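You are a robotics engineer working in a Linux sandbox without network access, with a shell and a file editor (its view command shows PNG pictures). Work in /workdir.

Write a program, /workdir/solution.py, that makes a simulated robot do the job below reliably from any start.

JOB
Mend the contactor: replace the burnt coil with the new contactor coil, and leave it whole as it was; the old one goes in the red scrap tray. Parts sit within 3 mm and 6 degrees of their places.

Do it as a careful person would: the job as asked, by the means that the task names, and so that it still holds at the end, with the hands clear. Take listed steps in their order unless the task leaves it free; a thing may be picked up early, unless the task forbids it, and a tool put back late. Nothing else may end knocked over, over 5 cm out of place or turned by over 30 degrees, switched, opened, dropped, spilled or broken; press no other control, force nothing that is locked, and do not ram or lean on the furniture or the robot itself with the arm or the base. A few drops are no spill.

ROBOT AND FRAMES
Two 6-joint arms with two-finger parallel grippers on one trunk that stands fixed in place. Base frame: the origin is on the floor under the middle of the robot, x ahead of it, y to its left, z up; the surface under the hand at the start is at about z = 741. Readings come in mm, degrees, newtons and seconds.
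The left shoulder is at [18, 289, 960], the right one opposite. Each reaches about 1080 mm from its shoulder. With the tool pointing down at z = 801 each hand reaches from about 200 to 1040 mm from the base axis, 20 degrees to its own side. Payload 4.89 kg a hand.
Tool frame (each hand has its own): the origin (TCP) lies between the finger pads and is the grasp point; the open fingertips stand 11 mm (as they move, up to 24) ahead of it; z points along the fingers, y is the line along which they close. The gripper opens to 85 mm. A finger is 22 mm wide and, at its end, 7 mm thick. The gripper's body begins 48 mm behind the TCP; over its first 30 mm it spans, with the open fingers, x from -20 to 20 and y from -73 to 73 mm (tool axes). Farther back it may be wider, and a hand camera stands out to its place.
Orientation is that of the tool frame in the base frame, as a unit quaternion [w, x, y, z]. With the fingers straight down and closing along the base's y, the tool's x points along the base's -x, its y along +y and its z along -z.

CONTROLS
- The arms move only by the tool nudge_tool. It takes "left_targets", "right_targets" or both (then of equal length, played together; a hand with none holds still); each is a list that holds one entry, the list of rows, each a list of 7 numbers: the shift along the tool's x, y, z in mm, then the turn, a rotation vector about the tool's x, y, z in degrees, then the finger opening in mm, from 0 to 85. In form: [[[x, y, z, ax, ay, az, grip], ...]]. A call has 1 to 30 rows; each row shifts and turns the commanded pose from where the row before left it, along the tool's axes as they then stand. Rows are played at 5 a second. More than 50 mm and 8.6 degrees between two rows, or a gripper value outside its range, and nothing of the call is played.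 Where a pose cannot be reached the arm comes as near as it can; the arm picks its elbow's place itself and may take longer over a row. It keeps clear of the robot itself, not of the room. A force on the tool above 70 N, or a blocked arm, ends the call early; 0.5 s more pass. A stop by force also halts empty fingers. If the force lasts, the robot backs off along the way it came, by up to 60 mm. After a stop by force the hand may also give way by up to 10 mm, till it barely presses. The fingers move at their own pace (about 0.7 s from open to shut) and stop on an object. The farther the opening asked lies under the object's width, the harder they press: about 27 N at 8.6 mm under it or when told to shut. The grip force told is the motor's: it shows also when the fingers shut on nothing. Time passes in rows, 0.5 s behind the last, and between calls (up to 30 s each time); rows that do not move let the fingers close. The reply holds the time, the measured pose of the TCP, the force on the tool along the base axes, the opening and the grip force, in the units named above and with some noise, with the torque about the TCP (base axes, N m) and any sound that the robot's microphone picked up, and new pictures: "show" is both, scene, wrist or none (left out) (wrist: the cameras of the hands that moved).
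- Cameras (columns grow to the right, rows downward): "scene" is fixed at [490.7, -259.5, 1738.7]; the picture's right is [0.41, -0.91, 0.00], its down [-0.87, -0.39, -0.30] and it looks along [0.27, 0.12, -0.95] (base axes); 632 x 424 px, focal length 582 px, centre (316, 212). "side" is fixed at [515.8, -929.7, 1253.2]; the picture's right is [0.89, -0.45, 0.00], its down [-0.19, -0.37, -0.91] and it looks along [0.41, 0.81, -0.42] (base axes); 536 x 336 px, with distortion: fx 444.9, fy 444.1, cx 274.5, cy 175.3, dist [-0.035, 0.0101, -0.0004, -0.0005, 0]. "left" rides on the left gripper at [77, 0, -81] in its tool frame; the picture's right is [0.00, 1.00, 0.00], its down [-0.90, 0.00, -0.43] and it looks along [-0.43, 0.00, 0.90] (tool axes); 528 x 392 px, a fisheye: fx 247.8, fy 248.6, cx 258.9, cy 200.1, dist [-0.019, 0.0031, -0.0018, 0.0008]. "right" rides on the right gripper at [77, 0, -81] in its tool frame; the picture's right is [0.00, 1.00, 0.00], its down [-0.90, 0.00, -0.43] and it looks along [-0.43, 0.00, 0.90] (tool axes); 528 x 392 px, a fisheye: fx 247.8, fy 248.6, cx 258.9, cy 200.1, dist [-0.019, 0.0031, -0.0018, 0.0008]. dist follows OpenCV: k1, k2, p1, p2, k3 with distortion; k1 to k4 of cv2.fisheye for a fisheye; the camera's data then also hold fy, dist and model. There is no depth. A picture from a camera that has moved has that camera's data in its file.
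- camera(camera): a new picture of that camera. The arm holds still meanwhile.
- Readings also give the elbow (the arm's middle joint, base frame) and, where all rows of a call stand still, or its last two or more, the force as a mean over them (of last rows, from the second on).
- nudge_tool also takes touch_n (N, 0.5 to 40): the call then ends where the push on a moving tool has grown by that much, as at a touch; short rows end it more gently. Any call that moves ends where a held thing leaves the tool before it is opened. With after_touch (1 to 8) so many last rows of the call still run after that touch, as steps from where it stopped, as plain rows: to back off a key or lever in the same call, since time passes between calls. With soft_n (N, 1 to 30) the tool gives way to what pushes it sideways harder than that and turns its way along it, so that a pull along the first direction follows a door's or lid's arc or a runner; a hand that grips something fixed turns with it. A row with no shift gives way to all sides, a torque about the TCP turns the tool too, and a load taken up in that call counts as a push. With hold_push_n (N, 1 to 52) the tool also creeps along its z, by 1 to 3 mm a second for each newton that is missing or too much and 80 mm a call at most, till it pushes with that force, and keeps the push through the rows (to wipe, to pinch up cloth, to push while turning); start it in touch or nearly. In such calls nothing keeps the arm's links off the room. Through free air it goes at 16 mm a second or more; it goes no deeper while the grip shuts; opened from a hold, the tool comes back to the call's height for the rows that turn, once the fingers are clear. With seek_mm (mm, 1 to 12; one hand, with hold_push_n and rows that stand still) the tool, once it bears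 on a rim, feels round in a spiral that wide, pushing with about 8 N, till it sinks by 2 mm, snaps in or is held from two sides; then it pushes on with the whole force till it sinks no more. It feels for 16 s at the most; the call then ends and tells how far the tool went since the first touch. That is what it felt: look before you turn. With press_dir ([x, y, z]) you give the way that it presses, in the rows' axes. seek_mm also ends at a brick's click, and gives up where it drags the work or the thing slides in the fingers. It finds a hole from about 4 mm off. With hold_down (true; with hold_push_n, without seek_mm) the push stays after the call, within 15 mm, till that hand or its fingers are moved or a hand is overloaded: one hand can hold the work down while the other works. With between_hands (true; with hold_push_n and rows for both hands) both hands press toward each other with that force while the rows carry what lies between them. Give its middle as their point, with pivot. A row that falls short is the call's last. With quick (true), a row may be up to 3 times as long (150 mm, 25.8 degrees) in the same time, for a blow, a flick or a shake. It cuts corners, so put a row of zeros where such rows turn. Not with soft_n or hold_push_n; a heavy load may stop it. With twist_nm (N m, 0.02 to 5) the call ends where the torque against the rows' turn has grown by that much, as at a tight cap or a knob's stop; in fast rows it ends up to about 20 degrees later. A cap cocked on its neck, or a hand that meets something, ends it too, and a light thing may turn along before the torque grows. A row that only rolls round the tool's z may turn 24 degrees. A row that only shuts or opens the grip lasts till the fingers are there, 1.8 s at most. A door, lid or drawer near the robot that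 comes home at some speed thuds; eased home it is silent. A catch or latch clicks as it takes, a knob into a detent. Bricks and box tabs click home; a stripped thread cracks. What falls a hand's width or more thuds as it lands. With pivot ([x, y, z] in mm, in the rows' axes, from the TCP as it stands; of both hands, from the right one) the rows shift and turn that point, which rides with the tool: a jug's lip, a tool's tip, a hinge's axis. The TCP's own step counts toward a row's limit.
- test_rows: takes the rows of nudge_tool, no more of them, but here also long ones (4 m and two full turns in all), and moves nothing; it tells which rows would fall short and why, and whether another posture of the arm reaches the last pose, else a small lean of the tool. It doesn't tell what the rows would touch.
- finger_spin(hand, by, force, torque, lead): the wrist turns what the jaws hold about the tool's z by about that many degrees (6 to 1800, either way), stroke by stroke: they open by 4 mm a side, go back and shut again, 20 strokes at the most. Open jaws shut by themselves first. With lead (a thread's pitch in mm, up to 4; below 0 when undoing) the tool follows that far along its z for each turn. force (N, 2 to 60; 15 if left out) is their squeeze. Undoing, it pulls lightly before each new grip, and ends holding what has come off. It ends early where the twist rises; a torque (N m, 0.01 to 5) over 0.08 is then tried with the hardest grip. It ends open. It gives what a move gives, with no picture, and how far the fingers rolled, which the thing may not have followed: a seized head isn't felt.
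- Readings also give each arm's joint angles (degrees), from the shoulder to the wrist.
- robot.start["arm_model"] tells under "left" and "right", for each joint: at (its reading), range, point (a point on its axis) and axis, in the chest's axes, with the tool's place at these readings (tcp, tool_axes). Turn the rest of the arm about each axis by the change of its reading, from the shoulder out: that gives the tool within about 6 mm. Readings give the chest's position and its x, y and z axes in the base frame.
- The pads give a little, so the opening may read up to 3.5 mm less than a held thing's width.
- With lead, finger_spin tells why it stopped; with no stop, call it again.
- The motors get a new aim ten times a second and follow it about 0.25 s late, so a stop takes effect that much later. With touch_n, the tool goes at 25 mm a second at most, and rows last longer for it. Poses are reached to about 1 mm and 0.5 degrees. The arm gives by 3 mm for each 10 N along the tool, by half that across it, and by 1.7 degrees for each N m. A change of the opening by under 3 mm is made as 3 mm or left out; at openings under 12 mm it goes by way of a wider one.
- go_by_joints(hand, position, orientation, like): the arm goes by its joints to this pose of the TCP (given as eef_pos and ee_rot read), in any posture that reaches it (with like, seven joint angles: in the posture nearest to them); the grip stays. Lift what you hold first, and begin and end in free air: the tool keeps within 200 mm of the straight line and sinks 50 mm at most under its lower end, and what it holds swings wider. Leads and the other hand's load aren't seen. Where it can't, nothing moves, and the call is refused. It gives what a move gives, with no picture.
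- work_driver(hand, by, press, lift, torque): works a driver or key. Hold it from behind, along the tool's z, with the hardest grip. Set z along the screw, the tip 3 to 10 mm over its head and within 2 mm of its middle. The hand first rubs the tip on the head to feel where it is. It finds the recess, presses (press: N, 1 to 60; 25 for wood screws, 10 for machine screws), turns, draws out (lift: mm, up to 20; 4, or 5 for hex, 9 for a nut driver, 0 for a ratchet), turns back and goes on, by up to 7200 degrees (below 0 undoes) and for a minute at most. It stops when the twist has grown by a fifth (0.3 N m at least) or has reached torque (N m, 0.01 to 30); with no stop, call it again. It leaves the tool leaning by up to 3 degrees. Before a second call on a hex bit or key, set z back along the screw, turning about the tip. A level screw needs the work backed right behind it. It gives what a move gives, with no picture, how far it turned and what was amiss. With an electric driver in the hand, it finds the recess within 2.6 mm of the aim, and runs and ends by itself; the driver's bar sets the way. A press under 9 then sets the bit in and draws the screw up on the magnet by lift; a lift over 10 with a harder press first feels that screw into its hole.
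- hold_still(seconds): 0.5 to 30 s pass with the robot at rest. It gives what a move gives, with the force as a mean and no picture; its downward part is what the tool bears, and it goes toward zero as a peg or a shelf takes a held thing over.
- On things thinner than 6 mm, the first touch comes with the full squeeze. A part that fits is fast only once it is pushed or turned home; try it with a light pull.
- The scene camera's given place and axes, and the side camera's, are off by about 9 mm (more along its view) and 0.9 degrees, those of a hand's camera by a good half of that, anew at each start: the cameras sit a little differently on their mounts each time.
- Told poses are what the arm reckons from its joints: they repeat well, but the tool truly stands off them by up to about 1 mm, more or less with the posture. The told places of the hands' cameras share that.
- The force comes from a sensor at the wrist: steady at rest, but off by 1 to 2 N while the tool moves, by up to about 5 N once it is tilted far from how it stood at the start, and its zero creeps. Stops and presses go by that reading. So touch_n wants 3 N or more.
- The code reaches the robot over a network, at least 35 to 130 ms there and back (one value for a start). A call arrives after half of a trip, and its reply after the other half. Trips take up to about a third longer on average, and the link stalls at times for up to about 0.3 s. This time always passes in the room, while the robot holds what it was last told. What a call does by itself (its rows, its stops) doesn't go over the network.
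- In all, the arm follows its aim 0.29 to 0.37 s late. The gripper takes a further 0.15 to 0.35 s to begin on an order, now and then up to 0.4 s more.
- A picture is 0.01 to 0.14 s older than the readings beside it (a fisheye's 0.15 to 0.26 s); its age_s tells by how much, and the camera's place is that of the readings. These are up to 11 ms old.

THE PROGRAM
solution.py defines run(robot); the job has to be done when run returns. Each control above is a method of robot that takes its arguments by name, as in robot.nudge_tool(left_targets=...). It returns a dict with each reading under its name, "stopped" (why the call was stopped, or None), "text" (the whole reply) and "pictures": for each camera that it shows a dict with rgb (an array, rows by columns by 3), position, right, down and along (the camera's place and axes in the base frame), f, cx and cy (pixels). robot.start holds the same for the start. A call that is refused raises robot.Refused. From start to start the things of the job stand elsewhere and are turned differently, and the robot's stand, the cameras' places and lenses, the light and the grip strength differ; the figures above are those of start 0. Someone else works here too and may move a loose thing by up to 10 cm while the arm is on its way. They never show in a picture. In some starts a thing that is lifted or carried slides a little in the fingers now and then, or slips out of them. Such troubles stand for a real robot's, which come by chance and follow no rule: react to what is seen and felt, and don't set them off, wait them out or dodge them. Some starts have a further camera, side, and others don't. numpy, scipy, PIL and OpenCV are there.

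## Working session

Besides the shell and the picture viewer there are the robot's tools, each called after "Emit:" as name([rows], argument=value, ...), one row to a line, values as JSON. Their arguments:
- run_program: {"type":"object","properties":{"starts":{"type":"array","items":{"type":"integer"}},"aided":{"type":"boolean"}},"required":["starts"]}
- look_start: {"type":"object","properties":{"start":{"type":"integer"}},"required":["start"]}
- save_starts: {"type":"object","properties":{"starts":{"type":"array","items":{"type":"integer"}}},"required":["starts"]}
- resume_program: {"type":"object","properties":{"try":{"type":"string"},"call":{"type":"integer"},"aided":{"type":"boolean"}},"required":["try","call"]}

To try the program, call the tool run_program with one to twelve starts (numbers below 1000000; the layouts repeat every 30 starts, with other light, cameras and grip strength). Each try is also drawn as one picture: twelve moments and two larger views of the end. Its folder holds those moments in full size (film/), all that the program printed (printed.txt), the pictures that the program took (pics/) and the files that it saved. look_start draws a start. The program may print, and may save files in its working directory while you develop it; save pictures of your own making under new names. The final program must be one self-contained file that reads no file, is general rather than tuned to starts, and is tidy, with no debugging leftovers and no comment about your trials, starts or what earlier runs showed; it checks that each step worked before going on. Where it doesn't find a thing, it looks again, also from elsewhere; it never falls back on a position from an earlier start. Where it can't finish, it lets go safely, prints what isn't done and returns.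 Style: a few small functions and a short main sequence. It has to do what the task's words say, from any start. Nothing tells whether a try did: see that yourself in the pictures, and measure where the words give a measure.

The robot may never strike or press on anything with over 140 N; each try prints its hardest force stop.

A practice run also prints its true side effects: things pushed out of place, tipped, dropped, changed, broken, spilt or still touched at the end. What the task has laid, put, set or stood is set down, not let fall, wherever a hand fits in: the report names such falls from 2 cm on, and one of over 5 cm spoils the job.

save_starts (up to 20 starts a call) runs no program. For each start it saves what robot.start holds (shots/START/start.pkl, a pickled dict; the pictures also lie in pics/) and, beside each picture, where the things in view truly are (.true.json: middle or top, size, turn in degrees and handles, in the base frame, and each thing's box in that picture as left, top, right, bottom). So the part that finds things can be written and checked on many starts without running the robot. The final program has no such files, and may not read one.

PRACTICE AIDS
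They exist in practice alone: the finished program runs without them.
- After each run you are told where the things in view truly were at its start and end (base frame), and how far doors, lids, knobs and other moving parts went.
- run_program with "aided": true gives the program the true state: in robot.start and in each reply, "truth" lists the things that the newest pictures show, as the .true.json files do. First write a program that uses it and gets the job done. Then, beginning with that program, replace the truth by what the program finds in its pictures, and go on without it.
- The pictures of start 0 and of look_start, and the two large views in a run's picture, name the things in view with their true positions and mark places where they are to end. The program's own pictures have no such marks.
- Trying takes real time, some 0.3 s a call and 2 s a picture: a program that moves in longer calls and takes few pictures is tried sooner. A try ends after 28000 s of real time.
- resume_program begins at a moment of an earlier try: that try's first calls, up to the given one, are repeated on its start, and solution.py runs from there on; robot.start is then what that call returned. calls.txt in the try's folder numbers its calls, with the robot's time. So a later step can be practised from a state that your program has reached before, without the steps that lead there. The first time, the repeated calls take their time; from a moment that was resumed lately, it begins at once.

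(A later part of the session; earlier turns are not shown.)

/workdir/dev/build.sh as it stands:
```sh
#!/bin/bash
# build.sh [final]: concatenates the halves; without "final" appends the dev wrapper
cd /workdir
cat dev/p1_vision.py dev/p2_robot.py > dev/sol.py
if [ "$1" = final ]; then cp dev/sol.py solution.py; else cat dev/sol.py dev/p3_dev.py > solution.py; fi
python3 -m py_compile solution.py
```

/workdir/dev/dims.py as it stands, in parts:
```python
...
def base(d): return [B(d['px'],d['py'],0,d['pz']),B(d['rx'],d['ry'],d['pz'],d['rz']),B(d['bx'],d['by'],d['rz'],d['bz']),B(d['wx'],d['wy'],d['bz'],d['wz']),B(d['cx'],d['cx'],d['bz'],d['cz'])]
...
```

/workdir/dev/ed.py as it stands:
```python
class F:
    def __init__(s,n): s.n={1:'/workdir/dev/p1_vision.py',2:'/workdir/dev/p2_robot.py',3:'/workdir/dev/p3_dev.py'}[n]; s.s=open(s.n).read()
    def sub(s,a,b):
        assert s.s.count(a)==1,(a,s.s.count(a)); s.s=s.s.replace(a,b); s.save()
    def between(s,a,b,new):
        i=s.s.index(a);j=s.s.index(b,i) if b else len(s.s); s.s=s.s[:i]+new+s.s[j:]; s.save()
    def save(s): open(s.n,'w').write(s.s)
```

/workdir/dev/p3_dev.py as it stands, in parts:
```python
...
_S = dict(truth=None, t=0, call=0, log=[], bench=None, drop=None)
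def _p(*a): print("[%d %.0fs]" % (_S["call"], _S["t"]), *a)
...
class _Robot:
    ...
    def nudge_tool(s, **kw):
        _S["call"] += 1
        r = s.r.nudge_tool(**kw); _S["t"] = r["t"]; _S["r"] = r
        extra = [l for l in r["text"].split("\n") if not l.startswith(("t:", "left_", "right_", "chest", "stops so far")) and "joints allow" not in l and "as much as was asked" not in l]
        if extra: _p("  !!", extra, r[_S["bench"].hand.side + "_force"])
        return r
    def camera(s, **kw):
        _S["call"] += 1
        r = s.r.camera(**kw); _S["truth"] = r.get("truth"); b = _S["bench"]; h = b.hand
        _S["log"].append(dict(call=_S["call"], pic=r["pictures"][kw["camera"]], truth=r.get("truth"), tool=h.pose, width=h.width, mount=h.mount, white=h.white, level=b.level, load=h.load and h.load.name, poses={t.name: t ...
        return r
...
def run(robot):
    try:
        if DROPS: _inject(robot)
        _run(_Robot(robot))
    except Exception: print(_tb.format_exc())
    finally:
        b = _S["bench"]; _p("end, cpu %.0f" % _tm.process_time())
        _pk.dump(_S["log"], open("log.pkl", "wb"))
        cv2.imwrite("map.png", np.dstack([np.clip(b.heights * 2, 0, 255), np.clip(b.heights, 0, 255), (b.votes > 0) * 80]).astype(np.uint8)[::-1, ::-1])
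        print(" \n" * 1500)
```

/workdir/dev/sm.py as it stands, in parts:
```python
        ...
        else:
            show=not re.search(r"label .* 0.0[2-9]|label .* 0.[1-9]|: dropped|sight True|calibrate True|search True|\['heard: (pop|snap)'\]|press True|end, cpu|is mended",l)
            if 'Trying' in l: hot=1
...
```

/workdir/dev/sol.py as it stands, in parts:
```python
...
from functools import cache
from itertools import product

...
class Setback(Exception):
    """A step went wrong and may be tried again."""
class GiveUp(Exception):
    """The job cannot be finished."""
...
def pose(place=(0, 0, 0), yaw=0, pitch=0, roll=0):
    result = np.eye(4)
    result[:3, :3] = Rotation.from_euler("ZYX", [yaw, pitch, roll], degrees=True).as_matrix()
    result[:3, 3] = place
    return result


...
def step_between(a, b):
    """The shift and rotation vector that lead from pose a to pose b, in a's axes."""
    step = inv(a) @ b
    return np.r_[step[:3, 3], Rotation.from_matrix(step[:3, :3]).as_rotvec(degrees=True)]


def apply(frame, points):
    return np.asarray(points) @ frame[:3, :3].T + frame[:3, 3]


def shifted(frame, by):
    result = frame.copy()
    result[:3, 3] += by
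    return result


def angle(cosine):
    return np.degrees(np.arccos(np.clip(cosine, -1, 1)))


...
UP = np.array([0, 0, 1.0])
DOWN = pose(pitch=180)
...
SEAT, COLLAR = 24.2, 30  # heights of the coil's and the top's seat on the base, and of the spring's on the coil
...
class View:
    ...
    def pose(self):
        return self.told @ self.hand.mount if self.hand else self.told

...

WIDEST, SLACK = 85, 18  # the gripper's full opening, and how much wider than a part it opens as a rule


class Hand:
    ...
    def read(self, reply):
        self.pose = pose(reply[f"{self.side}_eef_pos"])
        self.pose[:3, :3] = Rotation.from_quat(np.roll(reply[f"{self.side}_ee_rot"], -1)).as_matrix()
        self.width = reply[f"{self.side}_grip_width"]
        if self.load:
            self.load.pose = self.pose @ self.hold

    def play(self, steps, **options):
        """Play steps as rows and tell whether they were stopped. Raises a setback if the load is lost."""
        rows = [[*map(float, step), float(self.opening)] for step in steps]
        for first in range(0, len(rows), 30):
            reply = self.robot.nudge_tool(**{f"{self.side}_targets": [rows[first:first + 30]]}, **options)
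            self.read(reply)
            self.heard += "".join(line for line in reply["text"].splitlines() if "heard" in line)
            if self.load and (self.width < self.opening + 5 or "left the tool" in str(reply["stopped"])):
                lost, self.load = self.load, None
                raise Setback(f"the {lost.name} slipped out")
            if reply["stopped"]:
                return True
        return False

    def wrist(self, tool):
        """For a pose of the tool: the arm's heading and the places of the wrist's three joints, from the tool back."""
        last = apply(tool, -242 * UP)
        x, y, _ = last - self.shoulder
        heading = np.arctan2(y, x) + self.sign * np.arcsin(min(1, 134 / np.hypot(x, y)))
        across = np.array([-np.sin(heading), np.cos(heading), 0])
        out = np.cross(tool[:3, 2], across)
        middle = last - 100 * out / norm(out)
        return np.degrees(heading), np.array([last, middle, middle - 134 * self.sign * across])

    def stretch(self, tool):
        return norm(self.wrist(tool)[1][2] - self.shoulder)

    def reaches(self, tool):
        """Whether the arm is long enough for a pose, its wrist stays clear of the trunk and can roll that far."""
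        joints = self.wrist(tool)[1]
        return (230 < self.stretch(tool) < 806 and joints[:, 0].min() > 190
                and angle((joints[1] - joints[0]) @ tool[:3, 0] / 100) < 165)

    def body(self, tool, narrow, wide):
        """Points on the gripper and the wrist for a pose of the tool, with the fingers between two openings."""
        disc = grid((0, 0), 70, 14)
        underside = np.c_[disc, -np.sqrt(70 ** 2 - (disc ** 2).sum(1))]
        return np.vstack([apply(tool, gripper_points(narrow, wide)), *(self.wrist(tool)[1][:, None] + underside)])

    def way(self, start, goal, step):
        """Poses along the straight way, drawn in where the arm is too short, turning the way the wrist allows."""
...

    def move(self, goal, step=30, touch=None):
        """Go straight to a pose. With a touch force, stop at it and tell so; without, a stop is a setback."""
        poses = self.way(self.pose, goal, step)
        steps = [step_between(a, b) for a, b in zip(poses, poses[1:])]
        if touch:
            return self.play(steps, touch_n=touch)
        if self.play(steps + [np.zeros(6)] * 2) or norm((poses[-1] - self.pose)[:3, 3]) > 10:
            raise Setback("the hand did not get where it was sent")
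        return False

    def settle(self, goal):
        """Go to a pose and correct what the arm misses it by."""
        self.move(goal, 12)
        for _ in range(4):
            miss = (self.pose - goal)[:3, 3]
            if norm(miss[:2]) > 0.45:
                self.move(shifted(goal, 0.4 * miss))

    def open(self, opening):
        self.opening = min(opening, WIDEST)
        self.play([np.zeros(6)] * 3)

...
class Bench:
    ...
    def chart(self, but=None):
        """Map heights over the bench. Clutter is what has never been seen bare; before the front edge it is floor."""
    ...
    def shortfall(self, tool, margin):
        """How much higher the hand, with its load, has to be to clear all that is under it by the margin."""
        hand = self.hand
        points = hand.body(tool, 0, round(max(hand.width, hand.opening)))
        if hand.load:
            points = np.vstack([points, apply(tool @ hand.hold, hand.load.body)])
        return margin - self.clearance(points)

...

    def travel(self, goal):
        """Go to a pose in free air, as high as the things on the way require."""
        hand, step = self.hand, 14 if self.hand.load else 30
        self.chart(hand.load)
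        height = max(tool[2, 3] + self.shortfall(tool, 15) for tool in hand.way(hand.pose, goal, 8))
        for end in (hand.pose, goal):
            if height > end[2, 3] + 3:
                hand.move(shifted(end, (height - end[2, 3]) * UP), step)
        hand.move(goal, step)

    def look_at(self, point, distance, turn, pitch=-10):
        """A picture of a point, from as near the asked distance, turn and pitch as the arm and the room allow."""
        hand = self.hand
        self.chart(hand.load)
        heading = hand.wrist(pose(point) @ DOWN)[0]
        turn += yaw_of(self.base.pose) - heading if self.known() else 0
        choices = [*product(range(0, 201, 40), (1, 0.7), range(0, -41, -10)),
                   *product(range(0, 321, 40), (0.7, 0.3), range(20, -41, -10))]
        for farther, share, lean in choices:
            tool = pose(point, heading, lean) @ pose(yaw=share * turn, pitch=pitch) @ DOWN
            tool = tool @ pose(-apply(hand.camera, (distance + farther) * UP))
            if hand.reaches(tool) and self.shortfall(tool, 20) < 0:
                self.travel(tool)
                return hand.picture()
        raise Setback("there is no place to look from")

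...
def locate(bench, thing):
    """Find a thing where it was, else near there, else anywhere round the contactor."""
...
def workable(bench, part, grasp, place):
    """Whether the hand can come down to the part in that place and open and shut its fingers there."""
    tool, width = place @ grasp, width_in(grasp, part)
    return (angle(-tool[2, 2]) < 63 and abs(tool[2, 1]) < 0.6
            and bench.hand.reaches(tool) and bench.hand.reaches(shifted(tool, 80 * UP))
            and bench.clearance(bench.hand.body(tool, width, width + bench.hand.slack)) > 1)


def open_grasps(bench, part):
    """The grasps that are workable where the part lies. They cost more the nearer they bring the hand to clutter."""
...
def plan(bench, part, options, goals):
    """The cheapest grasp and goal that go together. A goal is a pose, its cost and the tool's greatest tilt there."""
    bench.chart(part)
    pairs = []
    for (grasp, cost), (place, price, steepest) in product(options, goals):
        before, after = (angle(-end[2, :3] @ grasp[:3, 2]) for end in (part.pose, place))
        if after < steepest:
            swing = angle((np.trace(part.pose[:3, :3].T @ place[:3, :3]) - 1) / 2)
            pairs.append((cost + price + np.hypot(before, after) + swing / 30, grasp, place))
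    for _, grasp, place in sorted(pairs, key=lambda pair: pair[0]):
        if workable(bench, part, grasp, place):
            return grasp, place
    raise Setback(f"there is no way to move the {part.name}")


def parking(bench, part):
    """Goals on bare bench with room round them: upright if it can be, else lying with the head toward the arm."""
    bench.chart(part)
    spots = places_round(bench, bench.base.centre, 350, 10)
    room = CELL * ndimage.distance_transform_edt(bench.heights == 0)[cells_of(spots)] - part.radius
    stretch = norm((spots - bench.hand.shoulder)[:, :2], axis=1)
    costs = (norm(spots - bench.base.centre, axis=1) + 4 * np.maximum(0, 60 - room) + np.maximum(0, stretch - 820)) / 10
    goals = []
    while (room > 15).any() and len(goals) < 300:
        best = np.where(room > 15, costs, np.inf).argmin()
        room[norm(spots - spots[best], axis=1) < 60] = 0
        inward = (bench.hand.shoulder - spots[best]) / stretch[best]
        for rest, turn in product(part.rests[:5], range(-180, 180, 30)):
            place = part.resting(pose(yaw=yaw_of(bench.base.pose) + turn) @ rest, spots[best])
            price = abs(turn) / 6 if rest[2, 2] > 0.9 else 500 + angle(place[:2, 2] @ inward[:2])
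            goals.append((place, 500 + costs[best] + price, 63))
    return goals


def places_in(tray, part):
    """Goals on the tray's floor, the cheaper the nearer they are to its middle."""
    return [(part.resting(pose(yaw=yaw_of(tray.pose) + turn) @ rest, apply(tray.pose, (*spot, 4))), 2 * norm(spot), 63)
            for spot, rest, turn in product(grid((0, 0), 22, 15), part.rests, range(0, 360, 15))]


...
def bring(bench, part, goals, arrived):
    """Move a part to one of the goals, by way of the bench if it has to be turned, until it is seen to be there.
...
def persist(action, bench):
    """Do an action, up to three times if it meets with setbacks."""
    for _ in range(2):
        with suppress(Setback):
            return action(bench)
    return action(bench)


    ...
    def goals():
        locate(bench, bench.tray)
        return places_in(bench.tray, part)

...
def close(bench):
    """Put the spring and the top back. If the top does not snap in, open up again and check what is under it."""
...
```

```bash
cd /workdir/dev && python3 - <<'E'
from ed import F
f=F(2)
f.between("    def play(self","    def wrist(",'''    def targets(self, steps):
        return {f"{self.side}_targets": [[[*map(float, step), float(self.opening)] for step in steps]]}

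    def play(self, steps, **options):
        """Play steps as rows and tell why they were stopped, if they were. Raises a setback if the load is lost."""
        for first in range(0, len(steps), 30):
            reply = self.robot.nudge_tool(**self.targets(steps[first:first + 30]), **options)
            stop = str(reply["stopped"] or "")
            self.read(reply)
            self.heard += "".join(line for line in reply["text"].splitlines() if "heard" in line)
            if self.load and (self.width < self.opening + 5 or PARTED in stop):
                lost, self.load = self.load, None
                raise Setback(f"the {lost.name} slipped out")
            if stop:
                return stop
        return ""

''')
f.sub("as a rule\n",'as a rule\nPARTED = "left the tool"  # the robot\'s words when the fingers part from what they held or pressed on\n')
f.between("    def reaches(self","    def body(",'''    def reaches(self, tool):
        """Whether the arm is long enough for a pose, and its wrist can roll that far and keeps off the robot."""
        joints = self.wrist(tool)[1]
        return (self.stretch(tool) < 806 and angle((joints[1] - joints[0]) @ tool[:3, 0] / 100) < 165
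                and min(*joints[:, 0], *norm((joints - self.shoulder)[:, :2], axis=1)) > 190)

''')
f.between("    def move(self","    def settle(",'''    def can_pass(self, goals):
        """Ask the robot whether the arm could go straight through these poses."""
        poses = [self.pose]
        for goal in goals:
            poses += self.way(poses[-1], goal, 50)[1:]
        poses = [poses[round(k)] for k in np.linspace(0, len(poses) - 1, min(len(poses), 31))]
        return "fall short" not in self.robot.test_rows(**self.targets(map(step_between, poses, poses[1:])))["text"]

    def move(self, goal, step=30, touch=None):
        """Go straight to a pose. With a touch force, stop at it and tell so; without, a stop is a setback."""
        for _ in range(3):
            poses = self.way(self.pose, goal, step)
            steps = list(map(step_between, poses, poses[1:]))
            stop = self.play(steps, touch_n=touch) if touch else self.play(steps + [np.zeros(6)] * 2)
            if PARTED not in stop:
                break
        if not touch and (stop or norm((poses[-1] - self.pose)[:3, 3]) > 10):
            raise Setback("the hand did not get where it was sent")
        return bool(stop)

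''')
f.between("    def travel(self","    def look_at(",'''    def route(self, goal):
        """The poses that lead to a goal in free air, as high as the things on the way require."""
        start = self.hand.pose
        height = max(tool[2, 3] + self.shortfall(tool, 15) for tool in self.hand.way(start, goal, 8))
        return [shifted(end, (height - end[2, 3]) * UP) for end in (start, goal) if height > end[2, 3] + 3] + [goal]

    def travel(self, goal):
        self.chart(self.hand.load)
        for tool in self.route(goal):
            self.hand.move(tool, 14 if self.hand.load else 30)

''')
f.between("        choices = [*product(range(0, 201","                self.travel(tool)",'''        leans = (0, -10, 10, -20, -30, -40, 20)
        for farther, share, lean in [*product(range(0, 201, 40), (1, 0.7), leans),
                                     *product(range(0, 321, 40), [0.3], leans)]:
            tool = pose(point, heading, lean) @ pose(yaw=share * turn, pitch=pitch) @ DOWN
            tool = tool @ pose(-apply(hand.camera, (distance + farther) * UP))
            if hand.reaches(tool) and self.shortfall(tool, 20) < 0 and hand.can_pass(self.route(tool)):
''')
f.between("    for _, grasp, place in sorted(pairs","    raise Setback(f\"there is no way",'''    pairs = (pair[1:] for pair in sorted(pairs, key=lambda pair: pair[0]) if workable(bench, part, *pair[1:]))
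    for grasp, place in islice(pairs, 200):
        tools = [shifted(end @ grasp, rise * UP) for end in (part.pose, place) for rise in (70, 0, 70)]
        if bench.hand.can_pass(tools):
            return grasp, place
''')
f.sub('''    costs = (norm(spots - bench.base.centre, axis=1) + 4 * np.maximum(0, 60 - room) + np.maximum(0, stretch - 820)) / 10
''','''    awkward = 4 * np.maximum(0, 60 - room) + np.abs(stretch - stretch.clip(480, 820))
    costs = (norm(spots - bench.base.centre, axis=1) + awkward) / 10
''')
f=F(1)
f.sub("from itertools import product","from itertools import islice, product")
f=F(3)
f.sub('''    def camera(s, **kw):''','''    def test_rows(s, **kw):
        r = s.r.test_rows(**kw)
        if "every row" not in r["text"]: _S["no"] = _S.get("no", 0) + 1; _S["no"] < 4 and _p("test", r["text"][r["text"].find("("):][:90])
        return r
    def camera(s, **kw):''')
f.sub('''_p("end, cpu %.0f" % _tm.process_time())''','''_p("end, cpu %.0f" % _tm.process_time(), "no", _S.get("no", 0))''')
E
./build.sh; awk 'length>120' sol.py; python3 -m pyflakes sol.py 2>&1 | head
```

```text
python3.13: No module named pyflakes
```

Emit:
run_program(starts=[58,60,102,85,74,65,76])

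```text
start 58: the program ran to its end; ended at 567 s after 340 calls; force stops 0; side effects: none; picture: runs/020_start58/film.png
truly, at the start (base frame, mm): contactor coil middle [681.0, -258.0, 765.0], turned -4.0 degrees; contactor top middle [612.0, -435.0, 812.0], turned -93.0 degrees; scrap top [603.0, -584.0, 752.0], turned -96.0 degrees; plug-in timer middle [560.0, -73.0, 781.0], turned -86.0 degrees; plug-in timer middle [555.0, -161.0, 781.0], turned -101.0 degrees; auxiliary contact block middle [650.0, -80.0, 766.0], turned -102.0 degrees; red scrap tray middle [603.0, -584.0, 762.0], turned -96.0 degrees; duct cover middle [719.0, -132.0, 754.0], turned -90.0 degrees; duct cover middle [787.0, -136.0, 754.0], turned -95.0 degrees
truly, at the end (base frame, mm): contactor coil middle [612.0, -435.0, 789.0], turned -93.0 degrees; contactor top middle [612.0, -435.0, 812.0], turned -93.0 degrees; burnt coil middle [604.0, -584.0, 769.0], turned -96.0 degrees; scrap top [603.0, -584.0, 752.0], turned -96.0 degrees; red scrap tray middle [603.0, -584.0, 762.0], turned -96.0 degrees; leaflet middle [856.0, -512.0, 881.0], turned -108.0 degrees; plug-in timer middle [555.0, -161.0, 781.0], turned -101.0 degrees; duct cover middle [719.0, -132.0, 754.0], turned -90.0 degrees; duct cover middle [787.0, -136.0, 754.0], turned -95.0 degrees; plug-in timer middle [560.0, -73.0, 781.0], turned -86.0 degrees; auxiliary contact block middle [650.0, -80.0, 766.0], turned -102.0 degrees; fuse cartridge middle [728.0, 480.0, 773.0], turned -93.0 degrees; fuse cartridge middle [728.0, 416.0, 773.0], turned -93.0 degrees; fuse cartridge middle [721.0, 353.0, 773.0], turned -93.0 degrees

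start 60: the program ran to its end; ended at 624 s after 375 calls; force stops 0; side effects: none; picture: runs/020_start60/film.png
truly, at the start (base frame, mm): contactor coil middle [719.0, -86.0, 750.0], turned 122.0 degrees; contactor top middle [884.0, -247.0, 797.0], turned -80.0 degrees; scrap top [908.0, -395.0, 737.0], turned -83.0 degrees; plug-in timer middle [753.0, 94.0, 766.0], turned -73.0 degrees; plug-in timer middle [768.0, 7.0, 766.0], turned -88.0 degrees; auxiliary contact block middle [842.0, 107.0, 751.0], turned -89.0 degrees; red scrap tray middle [908.0, -395.0, 747.0], turned -83.0 degrees
truly, at the end (base frame, mm): contactor coil middle [884.0, -248.0, 774.0], turned -80.0 degrees; contactor top middle [884.0, -247.0, 797.0], turned -80.0 degrees; burnt coil middle [908.0, -394.0, 754.0], turned -84.0 degrees; scrap top [909.0, -394.0, 737.0], turned -84.0 degrees; leaflet middle [1069.0, -252.0, 866.0], turned -84.0 degrees; red scrap tray middle [909.0, -394.0, 747.0], turned -84.0 degrees; plug-in timer middle [768.0, 7.0, 766.0], turned -88.0 degrees; duct cover middle [921.0, 71.0, 739.0], turned -77.0 degrees; duct cover middle [988.0, 82.0, 739.0], turned -82.0 degrees; plug-in timer middle [753.0, 94.0, 766.0], turned -73.0 degrees; auxiliary contact block middle [842.0, 107.0, 751.0], turned -89.0 degrees

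start 102: the program ran to its end; ended at 421 s after 271 calls; force stops 0; side effects: none; picture: runs/020_start102/film.png
truly, at the start (base frame, mm): contactor coil middle [750.0, 18.0, 750.0], turned -44.0 degrees; contactor top middle [915.0, 160.0, 797.0], turned -57.0 degrees; scrap top [998.0, 35.0, 737.0], turned -60.0 degrees; plug-in timer middle [706.0, 345.0, 766.0], turned -65.0 degrees; plug-in timer middle [658.0, 419.0, 766.0], turned -50.0 degrees; auxiliary contact block middle [734.0, 467.0, 751.0], turned -66.0 degrees; duct cover middle [820.0, 467.0, 739.0], turned -54.0 degrees; duct cover middle [877.0, 504.0, 739.0], turned -59.0 degrees
truly, at the end (base frame, mm): contactor coil middle [915.0, 159.0, 774.0], turned -56.0 degrees; contactor top middle [915.0, 160.0, 797.0], turned -57.0 degrees; burnt coil middle [999.0, 34.0, 754.0], turned -105.0 degrees; scrap top [998.0, 35.0, 737.0], turned -60.0 degrees; red scrap tray middle [998.0, 35.0, 747.0], turned -60.0 degrees; leaflet middle [1142.0, 313.0, 866.0], turned -59.0 degrees; plug-in timer middle [706.0, 345.0, 766.0], turned -65.0 degrees; duct cover middle [820.0, 467.0, 739.0], turned -54.0 degrees; offcut tin middle [671.0, -648.0, 810.0], turned 131.0 degrees; duct cover middle [877.0, 504.0, 739.0], turned -59.0 degrees; plug-in timer middle [658.0, 419.0, 766.0], turned -50.0 degrees; auxiliary contact block middle [734.0, 467.0, 751.0], turned -66.0 degrees

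start 85: the program ran to its end; ended at 437 s after 282 calls; force stops 0; side effects: none; picture: runs/020_start85/film.png
truly, at the start (base frame, mm): contactor coil middle [529.0, -209.0, 760.0], turned -159.0 degrees; contactor top middle [578.0, -388.0, 807.0], turned -90.0 degrees; scrap top [577.0, -538.0, 747.0], turned -93.0 degrees; plug-in timer middle [508.0, -117.0, 776.0], turned -98.0 degrees; plug-in timer middle [509.0, -29.0, 776.0], turned -83.0 degrees; auxiliary contact block middle [599.0, -32.0, 761.0], turned -99.0 degrees; duct cover middle [671.0, -81.0, 749.0], turned -87.0 degrees; red scrap tray middle [577.0, -538.0, 757.0], turned -93.0 degrees; duct cover middle [739.0, -81.0, 749.0], turned -92.0 degrees
truly, at the end (base frame, mm): contactor coil middle [577.0, -388.0, 784.0], turned -90.0 degrees; contactor top middle [578.0, -388.0, 807.0], turned -90.0 degrees; burnt coil middle [577.0, -538.0, 764.0], turned -94.0 degrees; scrap top [577.0, -538.0, 747.0], turned -93.0 degrees; red scrap tray middle [577.0, -538.0, 757.0], turned -93.0 degrees; leaflet middle [866.0, -395.0, 875.0], turned -83.0 degrees; plug-in timer middle [508.0, -117.0, 776.0], turned -98.0 degrees; fuse cartridge middle [654.0, 468.0, 768.0], turned -90.0 degrees; fuse cartridge middle [650.0, 532.0, 768.0], turned -90.0 degrees; duct cover middle [671.0, -81.0, 749.0], turned -87.0 degrees; fuse cartridge middle [649.0, 404.0, 768.0], turned -90.0 degrees; duct cover middle [739.0, -81.0, 749.0], turned -92.0 degrees; plug-in timer middle [509.0, -29.0, 776.0], turned -83.0 degrees; auxiliary contact block middle [599.0, -32.0, 761.0], turned -99.0 degrees

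start 74: the program ran to its end; ended at 451 s after 293 calls; force stops 0; side effects: none; picture: runs/020_start74/film.png
truly, at the start (base frame, mm): contactor coil middle [629.0, -336.0, 751.0], turned 46.0 degrees; contactor top middle [596.0, -459.0, 798.0], turned -91.0 degrees; scrap top [594.0, -609.0, 738.0], turned -94.0 degrees; red scrap tray middle [594.0, -609.0, 748.0], turned -94.0 degrees; plug-in timer middle [530.0, -100.0, 767.0], turned -84.0 degrees; plug-in timer middle [529.0, -188.0, 767.0], turned -99.0 degrees; auxiliary contact block middle [620.0, -103.0, 752.0], turned -100.0 degrees; duct cover middle [691.0, -152.0, 740.0], turned -88.0 degrees; leaflet middle [826.0, -521.0, 867.0], turned -77.0 degrees
truly, at the end (base frame, mm): contactor coil middle [596.0, -458.0, 775.0], turned -91.0 degrees; contactor top middle [596.0, -459.0, 798.0], turned -91.0 degrees; burnt coil middle [591.0, -609.0, 755.0], turned -94.0 degrees; scrap top [594.0, -609.0, 738.0], turned -94.0 degrees; red scrap tray middle [594.0, -609.0, 748.0], turned -94.0 degrees; leaflet middle [826.0, -521.0, 867.0], turned -77.0 degrees; plug-in timer middle [529.0, -188.0, 767.0], turned -99.0 degrees; duct cover middle [691.0, -152.0, 740.0], turned -88.0 degrees; fuse cartridge middle [676.0, 460.0, 759.0], turned -91.0 degrees; duct cover middle [759.0, -153.0, 740.0], turned -93.0 degrees; plug-in timer middle [530.0, -100.0, 767.0], turned -84.0 degrees; auxiliary contact block middle [620.0, -103.0, 752.0], turned -100.0 degrees; fuse cartridge middle [679.0, 396.0, 759.0], turned -91.0 degrees; fuse cartridge middle [674.0, 332.0, 759.0], turned -91.0 degrees

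start 65: the program ran to its end; ended at 417 s after 275 calls; force stops 0; side effects: none; picture: runs/020_start65/film.png
truly, at the start (base frame, mm): contactor coil middle [535.0, -360.0, 763.0], turned -59.0 degrees; contactor top middle [597.0, -483.0, 810.0], turned -93.0 degrees; scrap top [588.0, -633.0, 750.0], turned -96.0 degrees; red scrap tray middle [588.0, -633.0, 760.0], turned -96.0 degrees; plug-in timer middle [545.0, -122.0, 780.0], turned -86.0 degrees; plug-in timer middle [540.0, -210.0, 780.0], turned -101.0 degrees; auxiliary contact block middle [635.0, -129.0, 764.0], turned -102.0 degrees; leaflet middle [829.0, -564.0, 879.0], turned -112.0 degrees
truly, at the end (base frame, mm): contactor coil middle [596.0, -483.0, 787.0], turned -93.0 degrees; contactor top middle [597.0, -483.0, 810.0], turned -93.0 degrees; burnt coil middle [586.0, -632.0, 767.0], turned -96.0 degrees; scrap top [588.0, -633.0, 750.0], turned -96.0 degrees; red scrap tray middle [588.0, -633.0, 760.0], turned -96.0 degrees; leaflet middle [829.0, -564.0, 879.0], turned -112.0 degrees; plug-in timer middle [540.0, -210.0, 780.0], turned -101.0 degrees; duct cover middle [704.0, -181.0, 752.0], turned -90.0 degrees; duct cover middle [772.0, -185.0, 752.0], turned -95.0 degrees; plug-in timer middle [545.0, -122.0, 780.0], turned -86.0 degrees; auxiliary contact block middle [635.0, -129.0, 764.0], turned -102.0 degrees; fuse cartridge middle [714.0, 432.0, 771.0], turned -93.0 degrees; fuse cartridge middle [714.0, 367.0, 771.0], turned -93.0 degrees; fuse cartridge middle [706.0, 304.0, 771.0], turned -93.0 degrees

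start 76: the program ran to its end; ended at 427 s after 282 calls; force stops 0; side effects: none; picture: runs/020_start76/film.png
truly, at the start (base frame, mm): contactor coil middle [664.0, -236.0, 764.0], turned -47.0 degrees; contactor top middle [612.0, -380.0, 811.0], turned -87.0 degrees; scrap top [620.0, -530.0, 751.0], turned -90.0 degrees; plug-in timer middle [526.0, -114.0, 780.0], turned -95.0 degrees; plug-in timer middle [521.0, -26.0, 780.0], turned -80.0 degrees; auxiliary contact block middle [611.0, -23.0, 765.0], turned -96.0 degrees; duct cover middle [685.0, -67.0, 753.0], turned -84.0 degrees; duct cover middle [753.0, -64.0, 753.0], turned -89.0 degrees; red scrap tray middle [620.0, -530.0, 761.0], turned -90.0 degrees
truly, at the end (base frame, mm): contactor coil middle [612.0, -380.0, 788.0], turned -87.0 degrees; contactor top middle [612.0, -380.0, 811.0], turned -87.0 degrees; burnt coil middle [621.0, -529.0, 768.0], turned -90.0 degrees; scrap top [620.0, -530.0, 751.0], turned -90.0 degrees; red scrap tray middle [620.0, -530.0, 761.0], turned -90.0 degrees; leaflet middle [873.0, -502.0, 880.0], turned -96.0 degrees; plug-in timer middle [526.0, -114.0, 780.0], turned -95.0 degrees; fuse cartridge middle [635.0, 479.0, 772.0], turned -87.0 degrees; fuse cartridge middle [628.0, 542.0, 772.0], turned -87.0 degrees; fuse cartridge middle [635.0, 415.0, 772.0], turned -87.0 degrees; duct cover middle [685.0, -67.0, 753.0], turned -84.0 degrees; duct cover middle [753.0, -64.0, 753.0], turned -89.0 degrees; plug-in timer middle [521.0, -26.0, 780.0], turned -80.0 degrees; auxiliary contact block middle [611.0, -23.0, 765.0], turned -96.0 degrees
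```

```bash
cd /workdir && sed -i 's/|: dropped|/|: dropped|left the tool|/' dev/sm.py; N=5 python3 dev/sm.py 020 | grep . | cut -c1-150
```

```text
020_start58 OK [265 567s] end, cpu 152 no 0 feet -0.2 -0.1 3.8 24.4 54.2 25.8 low new 0.99 tray 0.99 top 0.86 spring 0.61 burnt 0.82
    Trying again: the contactor top slipped out.
    [211 442s] confirm True [0.32, 1.1, 1.1] contactor top at [ 431. -417. 788.] yaw -5 tilt 0
    Trying again: the contactor top slipped out.
    [232 505s] confirm True [0.01, 1.09, 1.08] contactor top at [ 433. -424. 788.] yaw -2 tilt 0
020_start60 OK [295 624s] end, cpu 143 no 0 feet -0.0 0.2 4.3 22.9 53.9 -0.3 0.1 25.5 low new 1.02 tray 1.03 top 0.75 spring 0.58 burnt 0.94
    Trying again: the contactor top slipped out.
    [198 393s] confirm False [-0.44, 0.31, 0.41] contactor top at [ 898. -256. 767.] yaw 96 tilt 171
    [211 450s] confirm True [0.56, 1.17, 1.17] contactor top at [ 835. -493. 777.] yaw -105 tilt 166
    [211 450s] plan 176 tool [-105. -31.] [40. 45.] to [ 733.8 -262.7 772.6] tilt 90
    [237 515s] confirm True [0.8, 1.05, 1.13] contactor top at [ 707. -286. 770.] yaw 40 tilt 80
020_start65 OK [214 417s] end, cpu 87 no 0 feet 0.1 -0.4 4.2 24.1 53.5 25.6 low new 0.99 tray 1.04 top 0.86 spring 0.67 burnt 0.69
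020_start74 OK [230 451s] end, cpu 97 no 0 feet -0.1 0.3 4.1 24.0 53.8 24.9 low new 0.92 tray 0.90 top 0.79 spring 0.66 burnt 0.75
020_start76 OK [221 427s] end, cpu 83 no 0 feet -3.2 0.4 4.3 24.0 53.8 22.5 low new 0.95 tray 0.96 top 0.90 spring 0.57 burnt 0.85
020_start85 OK [221 437s] end, cpu 85 no 0 feet 0.0 0.3 4.2 24.0 56.9 25.4 low new 0.97 tray 0.95 top 0.87 spring 0.67 burnt 0.79
    [66 162s] label contactor top 0.011
    [193 381s] label contactor top 0.011
020_start102 OK [210 421s] end, cpu 81 no 0 feet -0.1 0.1 4.4 23.9 53.8 25.1 low new 1.02 tray 0.84 top 0.83 spring 0.69 burnt 0.82
    [97 213s] plan 70 tool [ 33. -45.] [-15. -45.] to [998.1 34.7 737.8] tilt 0
```

```bash
cd /workdir/dev && python3 - <<'E'
from ed import F
f=F(2)
f.sub('''    lifts = (bench.heights''','''    if not len(places):
        return []
    lifts = (bench.heights''')
f.sub("+ np.abs(stretch - stretch.clip(480, 820))","+ 2 * np.abs(stretch - stretch.clip(480, 820))")
f.sub('''        hand.slack = max(8, SLACK - 2 * attempt)
        try:''','''        try:''')
f.sub('''            wanted = goals()
            locate(bench, part)
            if arrived():
                return
            grasp, place = plan(bench, part, list(open_grasps(bench, part)), wanted + parking(bench, part))
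''','''            locate(bench, part)
            if arrived():
                return
            wanted = goals() + parking(bench, part)
            hand.slack = max(8, SLACK - 2 * attempt)
            grasp, place = plan(bench, part, list(open_grasps(bench, part)), wanted)
''')
f.between("def set_aside(","def press_home",'''def stands_aside(bench, part):
    return part.pose[2, 2] > 0.99 and norm((part.centre - bench.base.centre)[:2]) > 60 + part.radius


def set_aside(bench, part):
    """Stand a part on the bench, clear of the contactor."""
    bring(bench, part, list, lambda: stands_aside(bench, part))


def scrap(bench, part):
    """Lay a part in the scrap tray."""
    def in_tray():
        locate(bench, bench.tray)
        return (np.abs(apply(inv(bench.tray.pose), part.centre)) < (42, 42, 31)).all()

    bring(bench, part, lambda: places_in(bench.tray, part), in_tray)


def fit(bench, part, holder, height, ready=lambda: True):
    """Seat a part on its holder, facing the same way. While things are not ready for that, it goes on the bench."""
    seat = shifted(holder.pose, height * UP)

    def seated():
        miss = step_between(seat, part.pose)
        return norm(miss[:2]) < 2.2 and abs(miss[2]) < 3 and norm(miss[3:5 if part.wiry else 6]) < 5

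    bring(bench, part, lambda: [(seat, 0, 33)] if ready() else [], seated)


''')
f.between("def close(","def withdraw",'''def close(bench):
    """Put the top back over the spring and snap it in. If it does not snap, open up again and look under it."""
    def spring_is_in():
        if not stands_aside(bench, bench.top):
            return False
        fit(bench, bench.spring, bench.coil, COLLAR)
        return True

    for _ in range(3):
        fit(bench, bench.top, bench.base, SEAT, spring_is_in)
        if persist(press_home, bench):
            return
        set_aside(bench, bench.top)
    raise GiveUp("the top does not snap in")


''')
f.sub('''             "put the spring and the top back": lambda: close(bench)}''','''             "put the spring back": lambda: fit(bench, bench.spring, bench.coil, COLLAR),
             "put the top back": lambda: close(bench),
             "see that the burnt coil is still in the tray": lambda: scrap(bench, bench.burnt)}''')
E
./build.sh; awk 'length>120' sol.py; python3 - <<'E'
import ast,re
s=open('/workdir/dev/sol.py').read();t=ast.parse(s)
names=set()
for n in ast.walk(t):
    if isinstance(n,(ast.FunctionDef,ast.ClassDef)): names.add(n.name)
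    elif isinstance(n,ast.Name) and isinstance(n.ctx,ast.Store): names.add(n.id)
    elif isinstance(n,ast.alias): names.add(n.asname or n.name)
    elif isinstance(n,ast.Attribute) and isinstance(n.ctx,ast.Store): names.add(n.attr)
print([n for n in names if len(re.findall(r'\b%s\b'%n,s))<2],len(s.splitlines()))
E
```

```text
[] 1156
```

Emit:
run_program(starts=[91,92,97,98,99,100,101,111])

```text
start 91: the program ran to its end; ended at 468 s after 304 calls; force stops 0; side effects: none; picture: runs/021_start91/film.png
truly, at the start (base frame, mm): contactor coil middle [637.0, -233.0, 766.0], turned 167.0 degrees; contactor top middle [740.0, -329.0, 813.0], turned -79.0 degrees; scrap top [768.0, -476.0, 753.0], turned -82.0 degrees; plug-in timer middle [619.0, -77.0, 782.0], turned -87.0 degrees; plug-in timer middle [603.0, 9.0, 782.0], turned -72.0 degrees; auxiliary contact block middle [692.0, 24.0, 767.0], turned -88.0 degrees; duct cover middle [771.0, -10.0, 755.0], turned -76.0 degrees; duct cover middle [838.0, 3.0, 755.0], turned -81.0 degrees
truly, at the end (base frame, mm): contactor coil middle [740.0, -329.0, 790.0], turned -79.0 degrees; contactor top middle [740.0, -329.0, 813.0], turned -79.0 degrees; burnt coil middle [769.0, -477.0, 770.0], turned -82.0 degrees; scrap top [768.0, -476.0, 753.0], turned -82.0 degrees; red scrap tray middle [768.0, -476.0, 763.0], turned -82.0 degrees; leaflet middle [977.0, -313.0, 881.0], turned -61.0 degrees; fuse cartridge middle [648.0, 525.0, 774.0], turned -79.0 degrees; fuse cartridge middle [656.0, 461.0, 774.0], turned -79.0 degrees; fuse cartridge middle [632.0, 587.0, 774.0], turned -79.0 degrees

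start 92: the program ran to its end; ended at 460 s after 302 calls; force stops 0; side effects: none; picture: runs/021_start92/film.png
truly, at the start (base frame, mm): contactor coil middle [689.0, -322.0, 748.0], turned 45.0 degrees; contactor top middle [806.0, -234.0, 795.0], turned -76.0 degrees; scrap top [842.0, -380.0, 735.0], turned -79.0 degrees; plug-in timer middle [670.0, 10.0, 765.0], turned -84.0 degrees; plug-in timer middle [648.0, 95.0, 765.0], turned -69.0 degrees; auxiliary contact block middle [736.0, 115.0, 749.0], turned -85.0 degrees; duct cover middle [818.0, 86.0, 737.0], turned -73.0 degrees; red scrap tray middle [842.0, -380.0, 745.0], turned -79.0 degrees; duct cover middle [884.0, 103.0, 737.0], turned -78.0 degrees
truly, at the end (base frame, mm): contactor coil middle [806.0, -234.0, 772.0], turned -76.0 degrees; contactor top middle [806.0, -234.0, 795.0], turned -76.0 degrees; burnt coil middle [843.0, -379.0, 752.0], turned -79.0 degrees; scrap top [842.0, -380.0, 735.0], turned -79.0 degrees; red scrap tray middle [842.0, -380.0, 745.0], turned -79.0 degrees; leaflet middle [1033.0, -238.0, 864.0], turned -64.0 degrees; fuse cartridge middle [675.0, 550.0, 756.0], turned -76.0 degrees; fuse cartridge middle [664.0, 613.0, 756.0], turned -76.0 degrees; fuse cartridge middle [644.0, 674.0, 756.0], turned -76.0 degrees

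start 97: the program ran to its end; ended at 460 s after 306 calls; force stops 0; side effects: none; picture: runs/021_start97/film.png
truly, at the start (base frame, mm): contactor coil middle [842.0, -124.0, 758.0], turned 31.0 degrees; contactor top middle [782.0, -288.0, 805.0], turned -80.0 degrees; scrap top [808.0, -435.0, 745.0], turned -83.0 degrees; plug-in timer middle [651.0, 53.0, 774.0], turned -73.0 degrees; plug-in timer middle [666.0, -34.0, 774.0], turned -88.0 degrees; red scrap tray middle [808.0, -435.0, 755.0], turned -83.0 degrees; auxiliary contact block middle [740.0, 66.0, 759.0], turned -89.0 degrees
truly, at the end (base frame, mm): contactor coil middle [781.0, -288.0, 782.0], turned -80.0 degrees; contactor top middle [782.0, -288.0, 805.0], turned -80.0 degrees; burnt coil middle [808.0, -435.0, 762.0], turned -83.0 degrees; scrap top [808.0, -435.0, 745.0], turned -83.0 degrees; red scrap tray middle [808.0, -435.0, 755.0], turned -83.0 degrees; leaflet middle [1041.0, -311.0, 873.0], turned -74.0 degrees; fuse cartridge middle [712.0, 504.0, 766.0], turned -80.0 degrees; fuse cartridge middle [705.0, 568.0, 766.0], turned -80.0 degrees; fuse cartridge middle [690.0, 630.0, 766.0], turned -80.0 degrees

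start 98: the program ran to its end; ended at 438 s after 295 calls; force stops 0; side effects: none; picture: runs/021_start98/film.png
truly, at the start (base frame, mm): contactor coil middle [835.0, -108.0, 756.0], turned 140.0 degrees; contactor top middle [875.0, -226.0, 803.0], turned -78.0 degrees; scrap top [907.0, -373.0, 743.0], turned -81.0 degrees; plug-in timer middle [729.0, 108.0, 772.0], turned -71.0 degrees; plug-in timer middle [748.0, 22.0, 772.0], turned -86.0 degrees; auxiliary contact block middle [818.0, 125.0, 757.0], turned -87.0 degrees; red scrap tray middle [907.0, -373.0, 753.0], turned -81.0 degrees
truly, at the end (base frame, mm): contactor coil middle [875.0, -226.0, 780.0], turned -78.0 degrees; contactor top middle [875.0, -226.0, 803.0], turned -78.0 degrees; burnt coil middle [907.0, -372.0, 760.0], turned -81.0 degrees; scrap top [907.0, -373.0, 743.0], turned -81.0 degrees; red scrap tray middle [907.0, -373.0, 753.0], turned -81.0 degrees; leaflet middle [1139.0, -277.0, 871.0], turned -95.0 degrees

start 99: the program ran to its end; ended at 451 s after 300 calls; force stops 0; side effects: none; picture: runs/021_start99/film.png
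truly, at the start (base frame, mm): contactor coil middle [786.0, -150.0, 764.0], turned -157.0 degrees; contactor top middle [885.0, -236.0, 811.0], turned -77.0 degrees; scrap top [918.0, -382.0, 751.0], turned -80.0 degrees; plug-in timer middle [735.0, 97.0, 781.0], turned -70.0 degrees; plug-in timer middle [755.0, 11.0, 781.0], turned -85.0 degrees; auxiliary contact block middle [823.0, 115.0, 765.0], turned -86.0 degrees; duct cover middle [904.0, 84.0, 753.0], turned -74.0 degrees
truly, at the end (base frame, mm): contactor coil middle [884.0, -236.0, 788.0], turned -78.0 degrees; contactor top middle [885.0, -236.0, 811.0], turned -78.0 degrees; burnt coil middle [919.0, -382.0, 768.0], turned -80.0 degrees; scrap top [918.0, -382.0, 751.0], turned -80.0 degrees; red scrap tray middle [918.0, -382.0, 761.0], turned -80.0 degrees; leaflet middle [1178.0, -295.0, 880.0], turned -79.0 degrees

start 100: the program ran to its end; ended at 500 s after 331 calls; force stops 0; side effects: none; picture: runs/021_start100/film.png
truly, at the start (base frame, mm): contactor coil middle [878.0, -111.0, 755.0], turned -26.0 degrees; contactor top middle [831.0, -280.0, 802.0], turned -81.0 degrees; scrap top [855.0, -428.0, 742.0], turned -84.0 degrees; plug-in timer middle [703.0, 62.0, 772.0], turned -74.0 degrees; plug-in timer middle [717.0, -25.0, 772.0], turned -89.0 degrees; auxiliary contact block middle [792.0, 74.0, 756.0], turned -90.0 degrees; duct cover middle [871.0, 38.0, 744.0], turned -78.0 degrees; red scrap tray middle [855.0, -428.0, 752.0], turned -84.0 degrees
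truly, at the end (base frame, mm): contactor coil middle [831.0, -281.0, 779.0], turned -81.0 degrees; contactor top middle [831.0, -280.0, 802.0], turned -81.0 degrees; burnt coil middle [856.0, -427.0, 759.0], turned -84.0 degrees; scrap top [855.0, -428.0, 742.0], turned -84.0 degrees; red scrap tray middle [855.0, -428.0, 752.0], turned -84.0 degrees; leaflet middle [1115.0, -249.0, 871.0], turned -79.0 degrees

start 101: the program ran to its end; ended at 460 s after 302 calls; force stops 0; side effects: none; picture: runs/021_start101/film.png
truly, at the start (base frame, mm): contactor coil middle [551.0, -243.0, 751.0], turned -9.0 degrees; contactor top middle [701.0, -430.0, 798.0], turned -92.0 degrees; scrap top [695.0, -580.0, 738.0], turned -95.0 degrees; plug-in timer middle [643.0, -70.0, 767.0], turned -85.0 degrees; plug-in timer middle [640.0, -157.0, 767.0], turned -100.0 degrees; red scrap tray middle [695.0, -580.0, 748.0], turned -95.0 degrees; auxiliary contact block middle [733.0, -75.0, 752.0], turned -101.0 degrees; duct cover middle [803.0, -126.0, 740.0], turned -89.0 degrees
truly, at the end (base frame, mm): contactor coil middle [700.0, -431.0, 775.0], turned -92.0 degrees; contactor top middle [701.0, -430.0, 798.0], turned -92.0 degrees; burnt coil middle [694.0, -580.0, 755.0], turned -96.0 degrees; scrap top [695.0, -580.0, 738.0], turned -95.0 degrees; red scrap tray middle [695.0, -580.0, 748.0], turned -95.0 degrees; leaflet middle [921.0, -514.0, 866.0], turned -90.0 degrees

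start 111: the program ran to its end; ended at 511 s after 322 calls; force stops 0; side effects: none; picture: runs/021_start111/film.png
truly, at the start (base frame, mm): contactor coil middle [632.0, -305.0, 765.0], turned 80.0 degrees; contactor top middle [608.0, -469.0, 812.0], turned -99.0 degrees; scrap top [585.0, -618.0, 752.0], turned -102.0 degrees; red scrap tray middle [585.0, -618.0, 762.0], turned -102.0 degrees; plug-in timer middle [590.0, -105.0, 781.0], turned -92.0 degrees; plug-in timer middle [577.0, -192.0, 781.0], turned -107.0 degrees; auxiliary contact block middle [679.0, -120.0, 766.0], turned -108.0 degrees; duct cover middle [743.0, -179.0, 754.0], turned -96.0 degrees; leaflet middle [805.0, -624.0, 880.0], turned -98.0 degrees
truly, at the end (base frame, mm): contactor coil middle [607.0, -469.0, 789.0], turned -99.0 degrees; contactor top middle [608.0, -469.0, 812.0], turned -99.0 degrees; burnt coil middle [583.0, -617.0, 769.0], turned -102.0 degrees; scrap top [585.0, -618.0, 752.0], turned -102.0 degrees; red scrap tray middle [585.0, -618.0, 762.0], turned -102.0 degrees; leaflet middle [805.0, -624.0, 880.0], turned -98.0 degrees
```

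```bash
cd /workdir && N=5 python3 dev/sm.py 021 | grep . | cut -c1-150
```

```text
021_start91 OK [237 468s] end, cpu 85 no 0 feet -0.2 0.2 4.4 23.9 54.1 25.0 low new 0.97 tray 0.97 top 0.86 spring 0.52 burnt 0.77
021_start92 OK [235 460s] end, cpu 83 no 0 feet 0.2 0.2 4.3 23.9 53.8 25.3 low new 1.00 tray 1.00 top 0.88 spring 0.54 burnt 0.78
021_start97 OK [239 460s] end, cpu 84 no 0 feet -0.1 0.2 4.2 24.0 54.0 25.3 low new 1.00 tray 0.98 top 0.91 spring 0.62 burnt 0.88
021_start98 OK [228 438s] end, cpu 83 no 0 feet -0.3 0.3 4.2 23.7 53.9 25.5 low new 0.96 tray 1.00 top 0.86 spring 0.61 burnt 0.94
021_start99 OK [233 451s] end, cpu 80 no 0 feet -0.1 0.1 4.0 23.6 53.9 25.5 low new 1.01 tray 0.97 top 0.89 spring 0.57 burnt 0.94
021_start100 OK [259 500s] end, cpu 87 no 0 feet -0.1 0.1 4.1 0.4 23.9 53.7 25.0 low new 0.90 tray 0.88 top 0.87 spring 0.60 burnt 0.67
    [130 268s] plan 5 tool [-116. 45.] [-171. 45.] to [ 700.5 -430.9 738.4] tilt 0
021_start101 OK [235 460s] end, cpu 85 no 0 feet 0.1 -0.0 4.1 24.1 53.7 25.2 low new 1.05 tray 1.03 top 0.96 spring 0.69 burnt 0.87
021_start111 OK [248 511s] end, cpu 111 no 0 feet -0.7 -0.8 3.9 24.8 54.1 25.2 low new 0.88 tray 0.92 top 0.75 spring 0.60 burnt 0.72
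    Trying again: the new coil has moved.
    [154 332s] confirm True [-0.66, 1.11, 1.1] new coil at [ 576. -311. 765.] yaw 168 tilt 0
```

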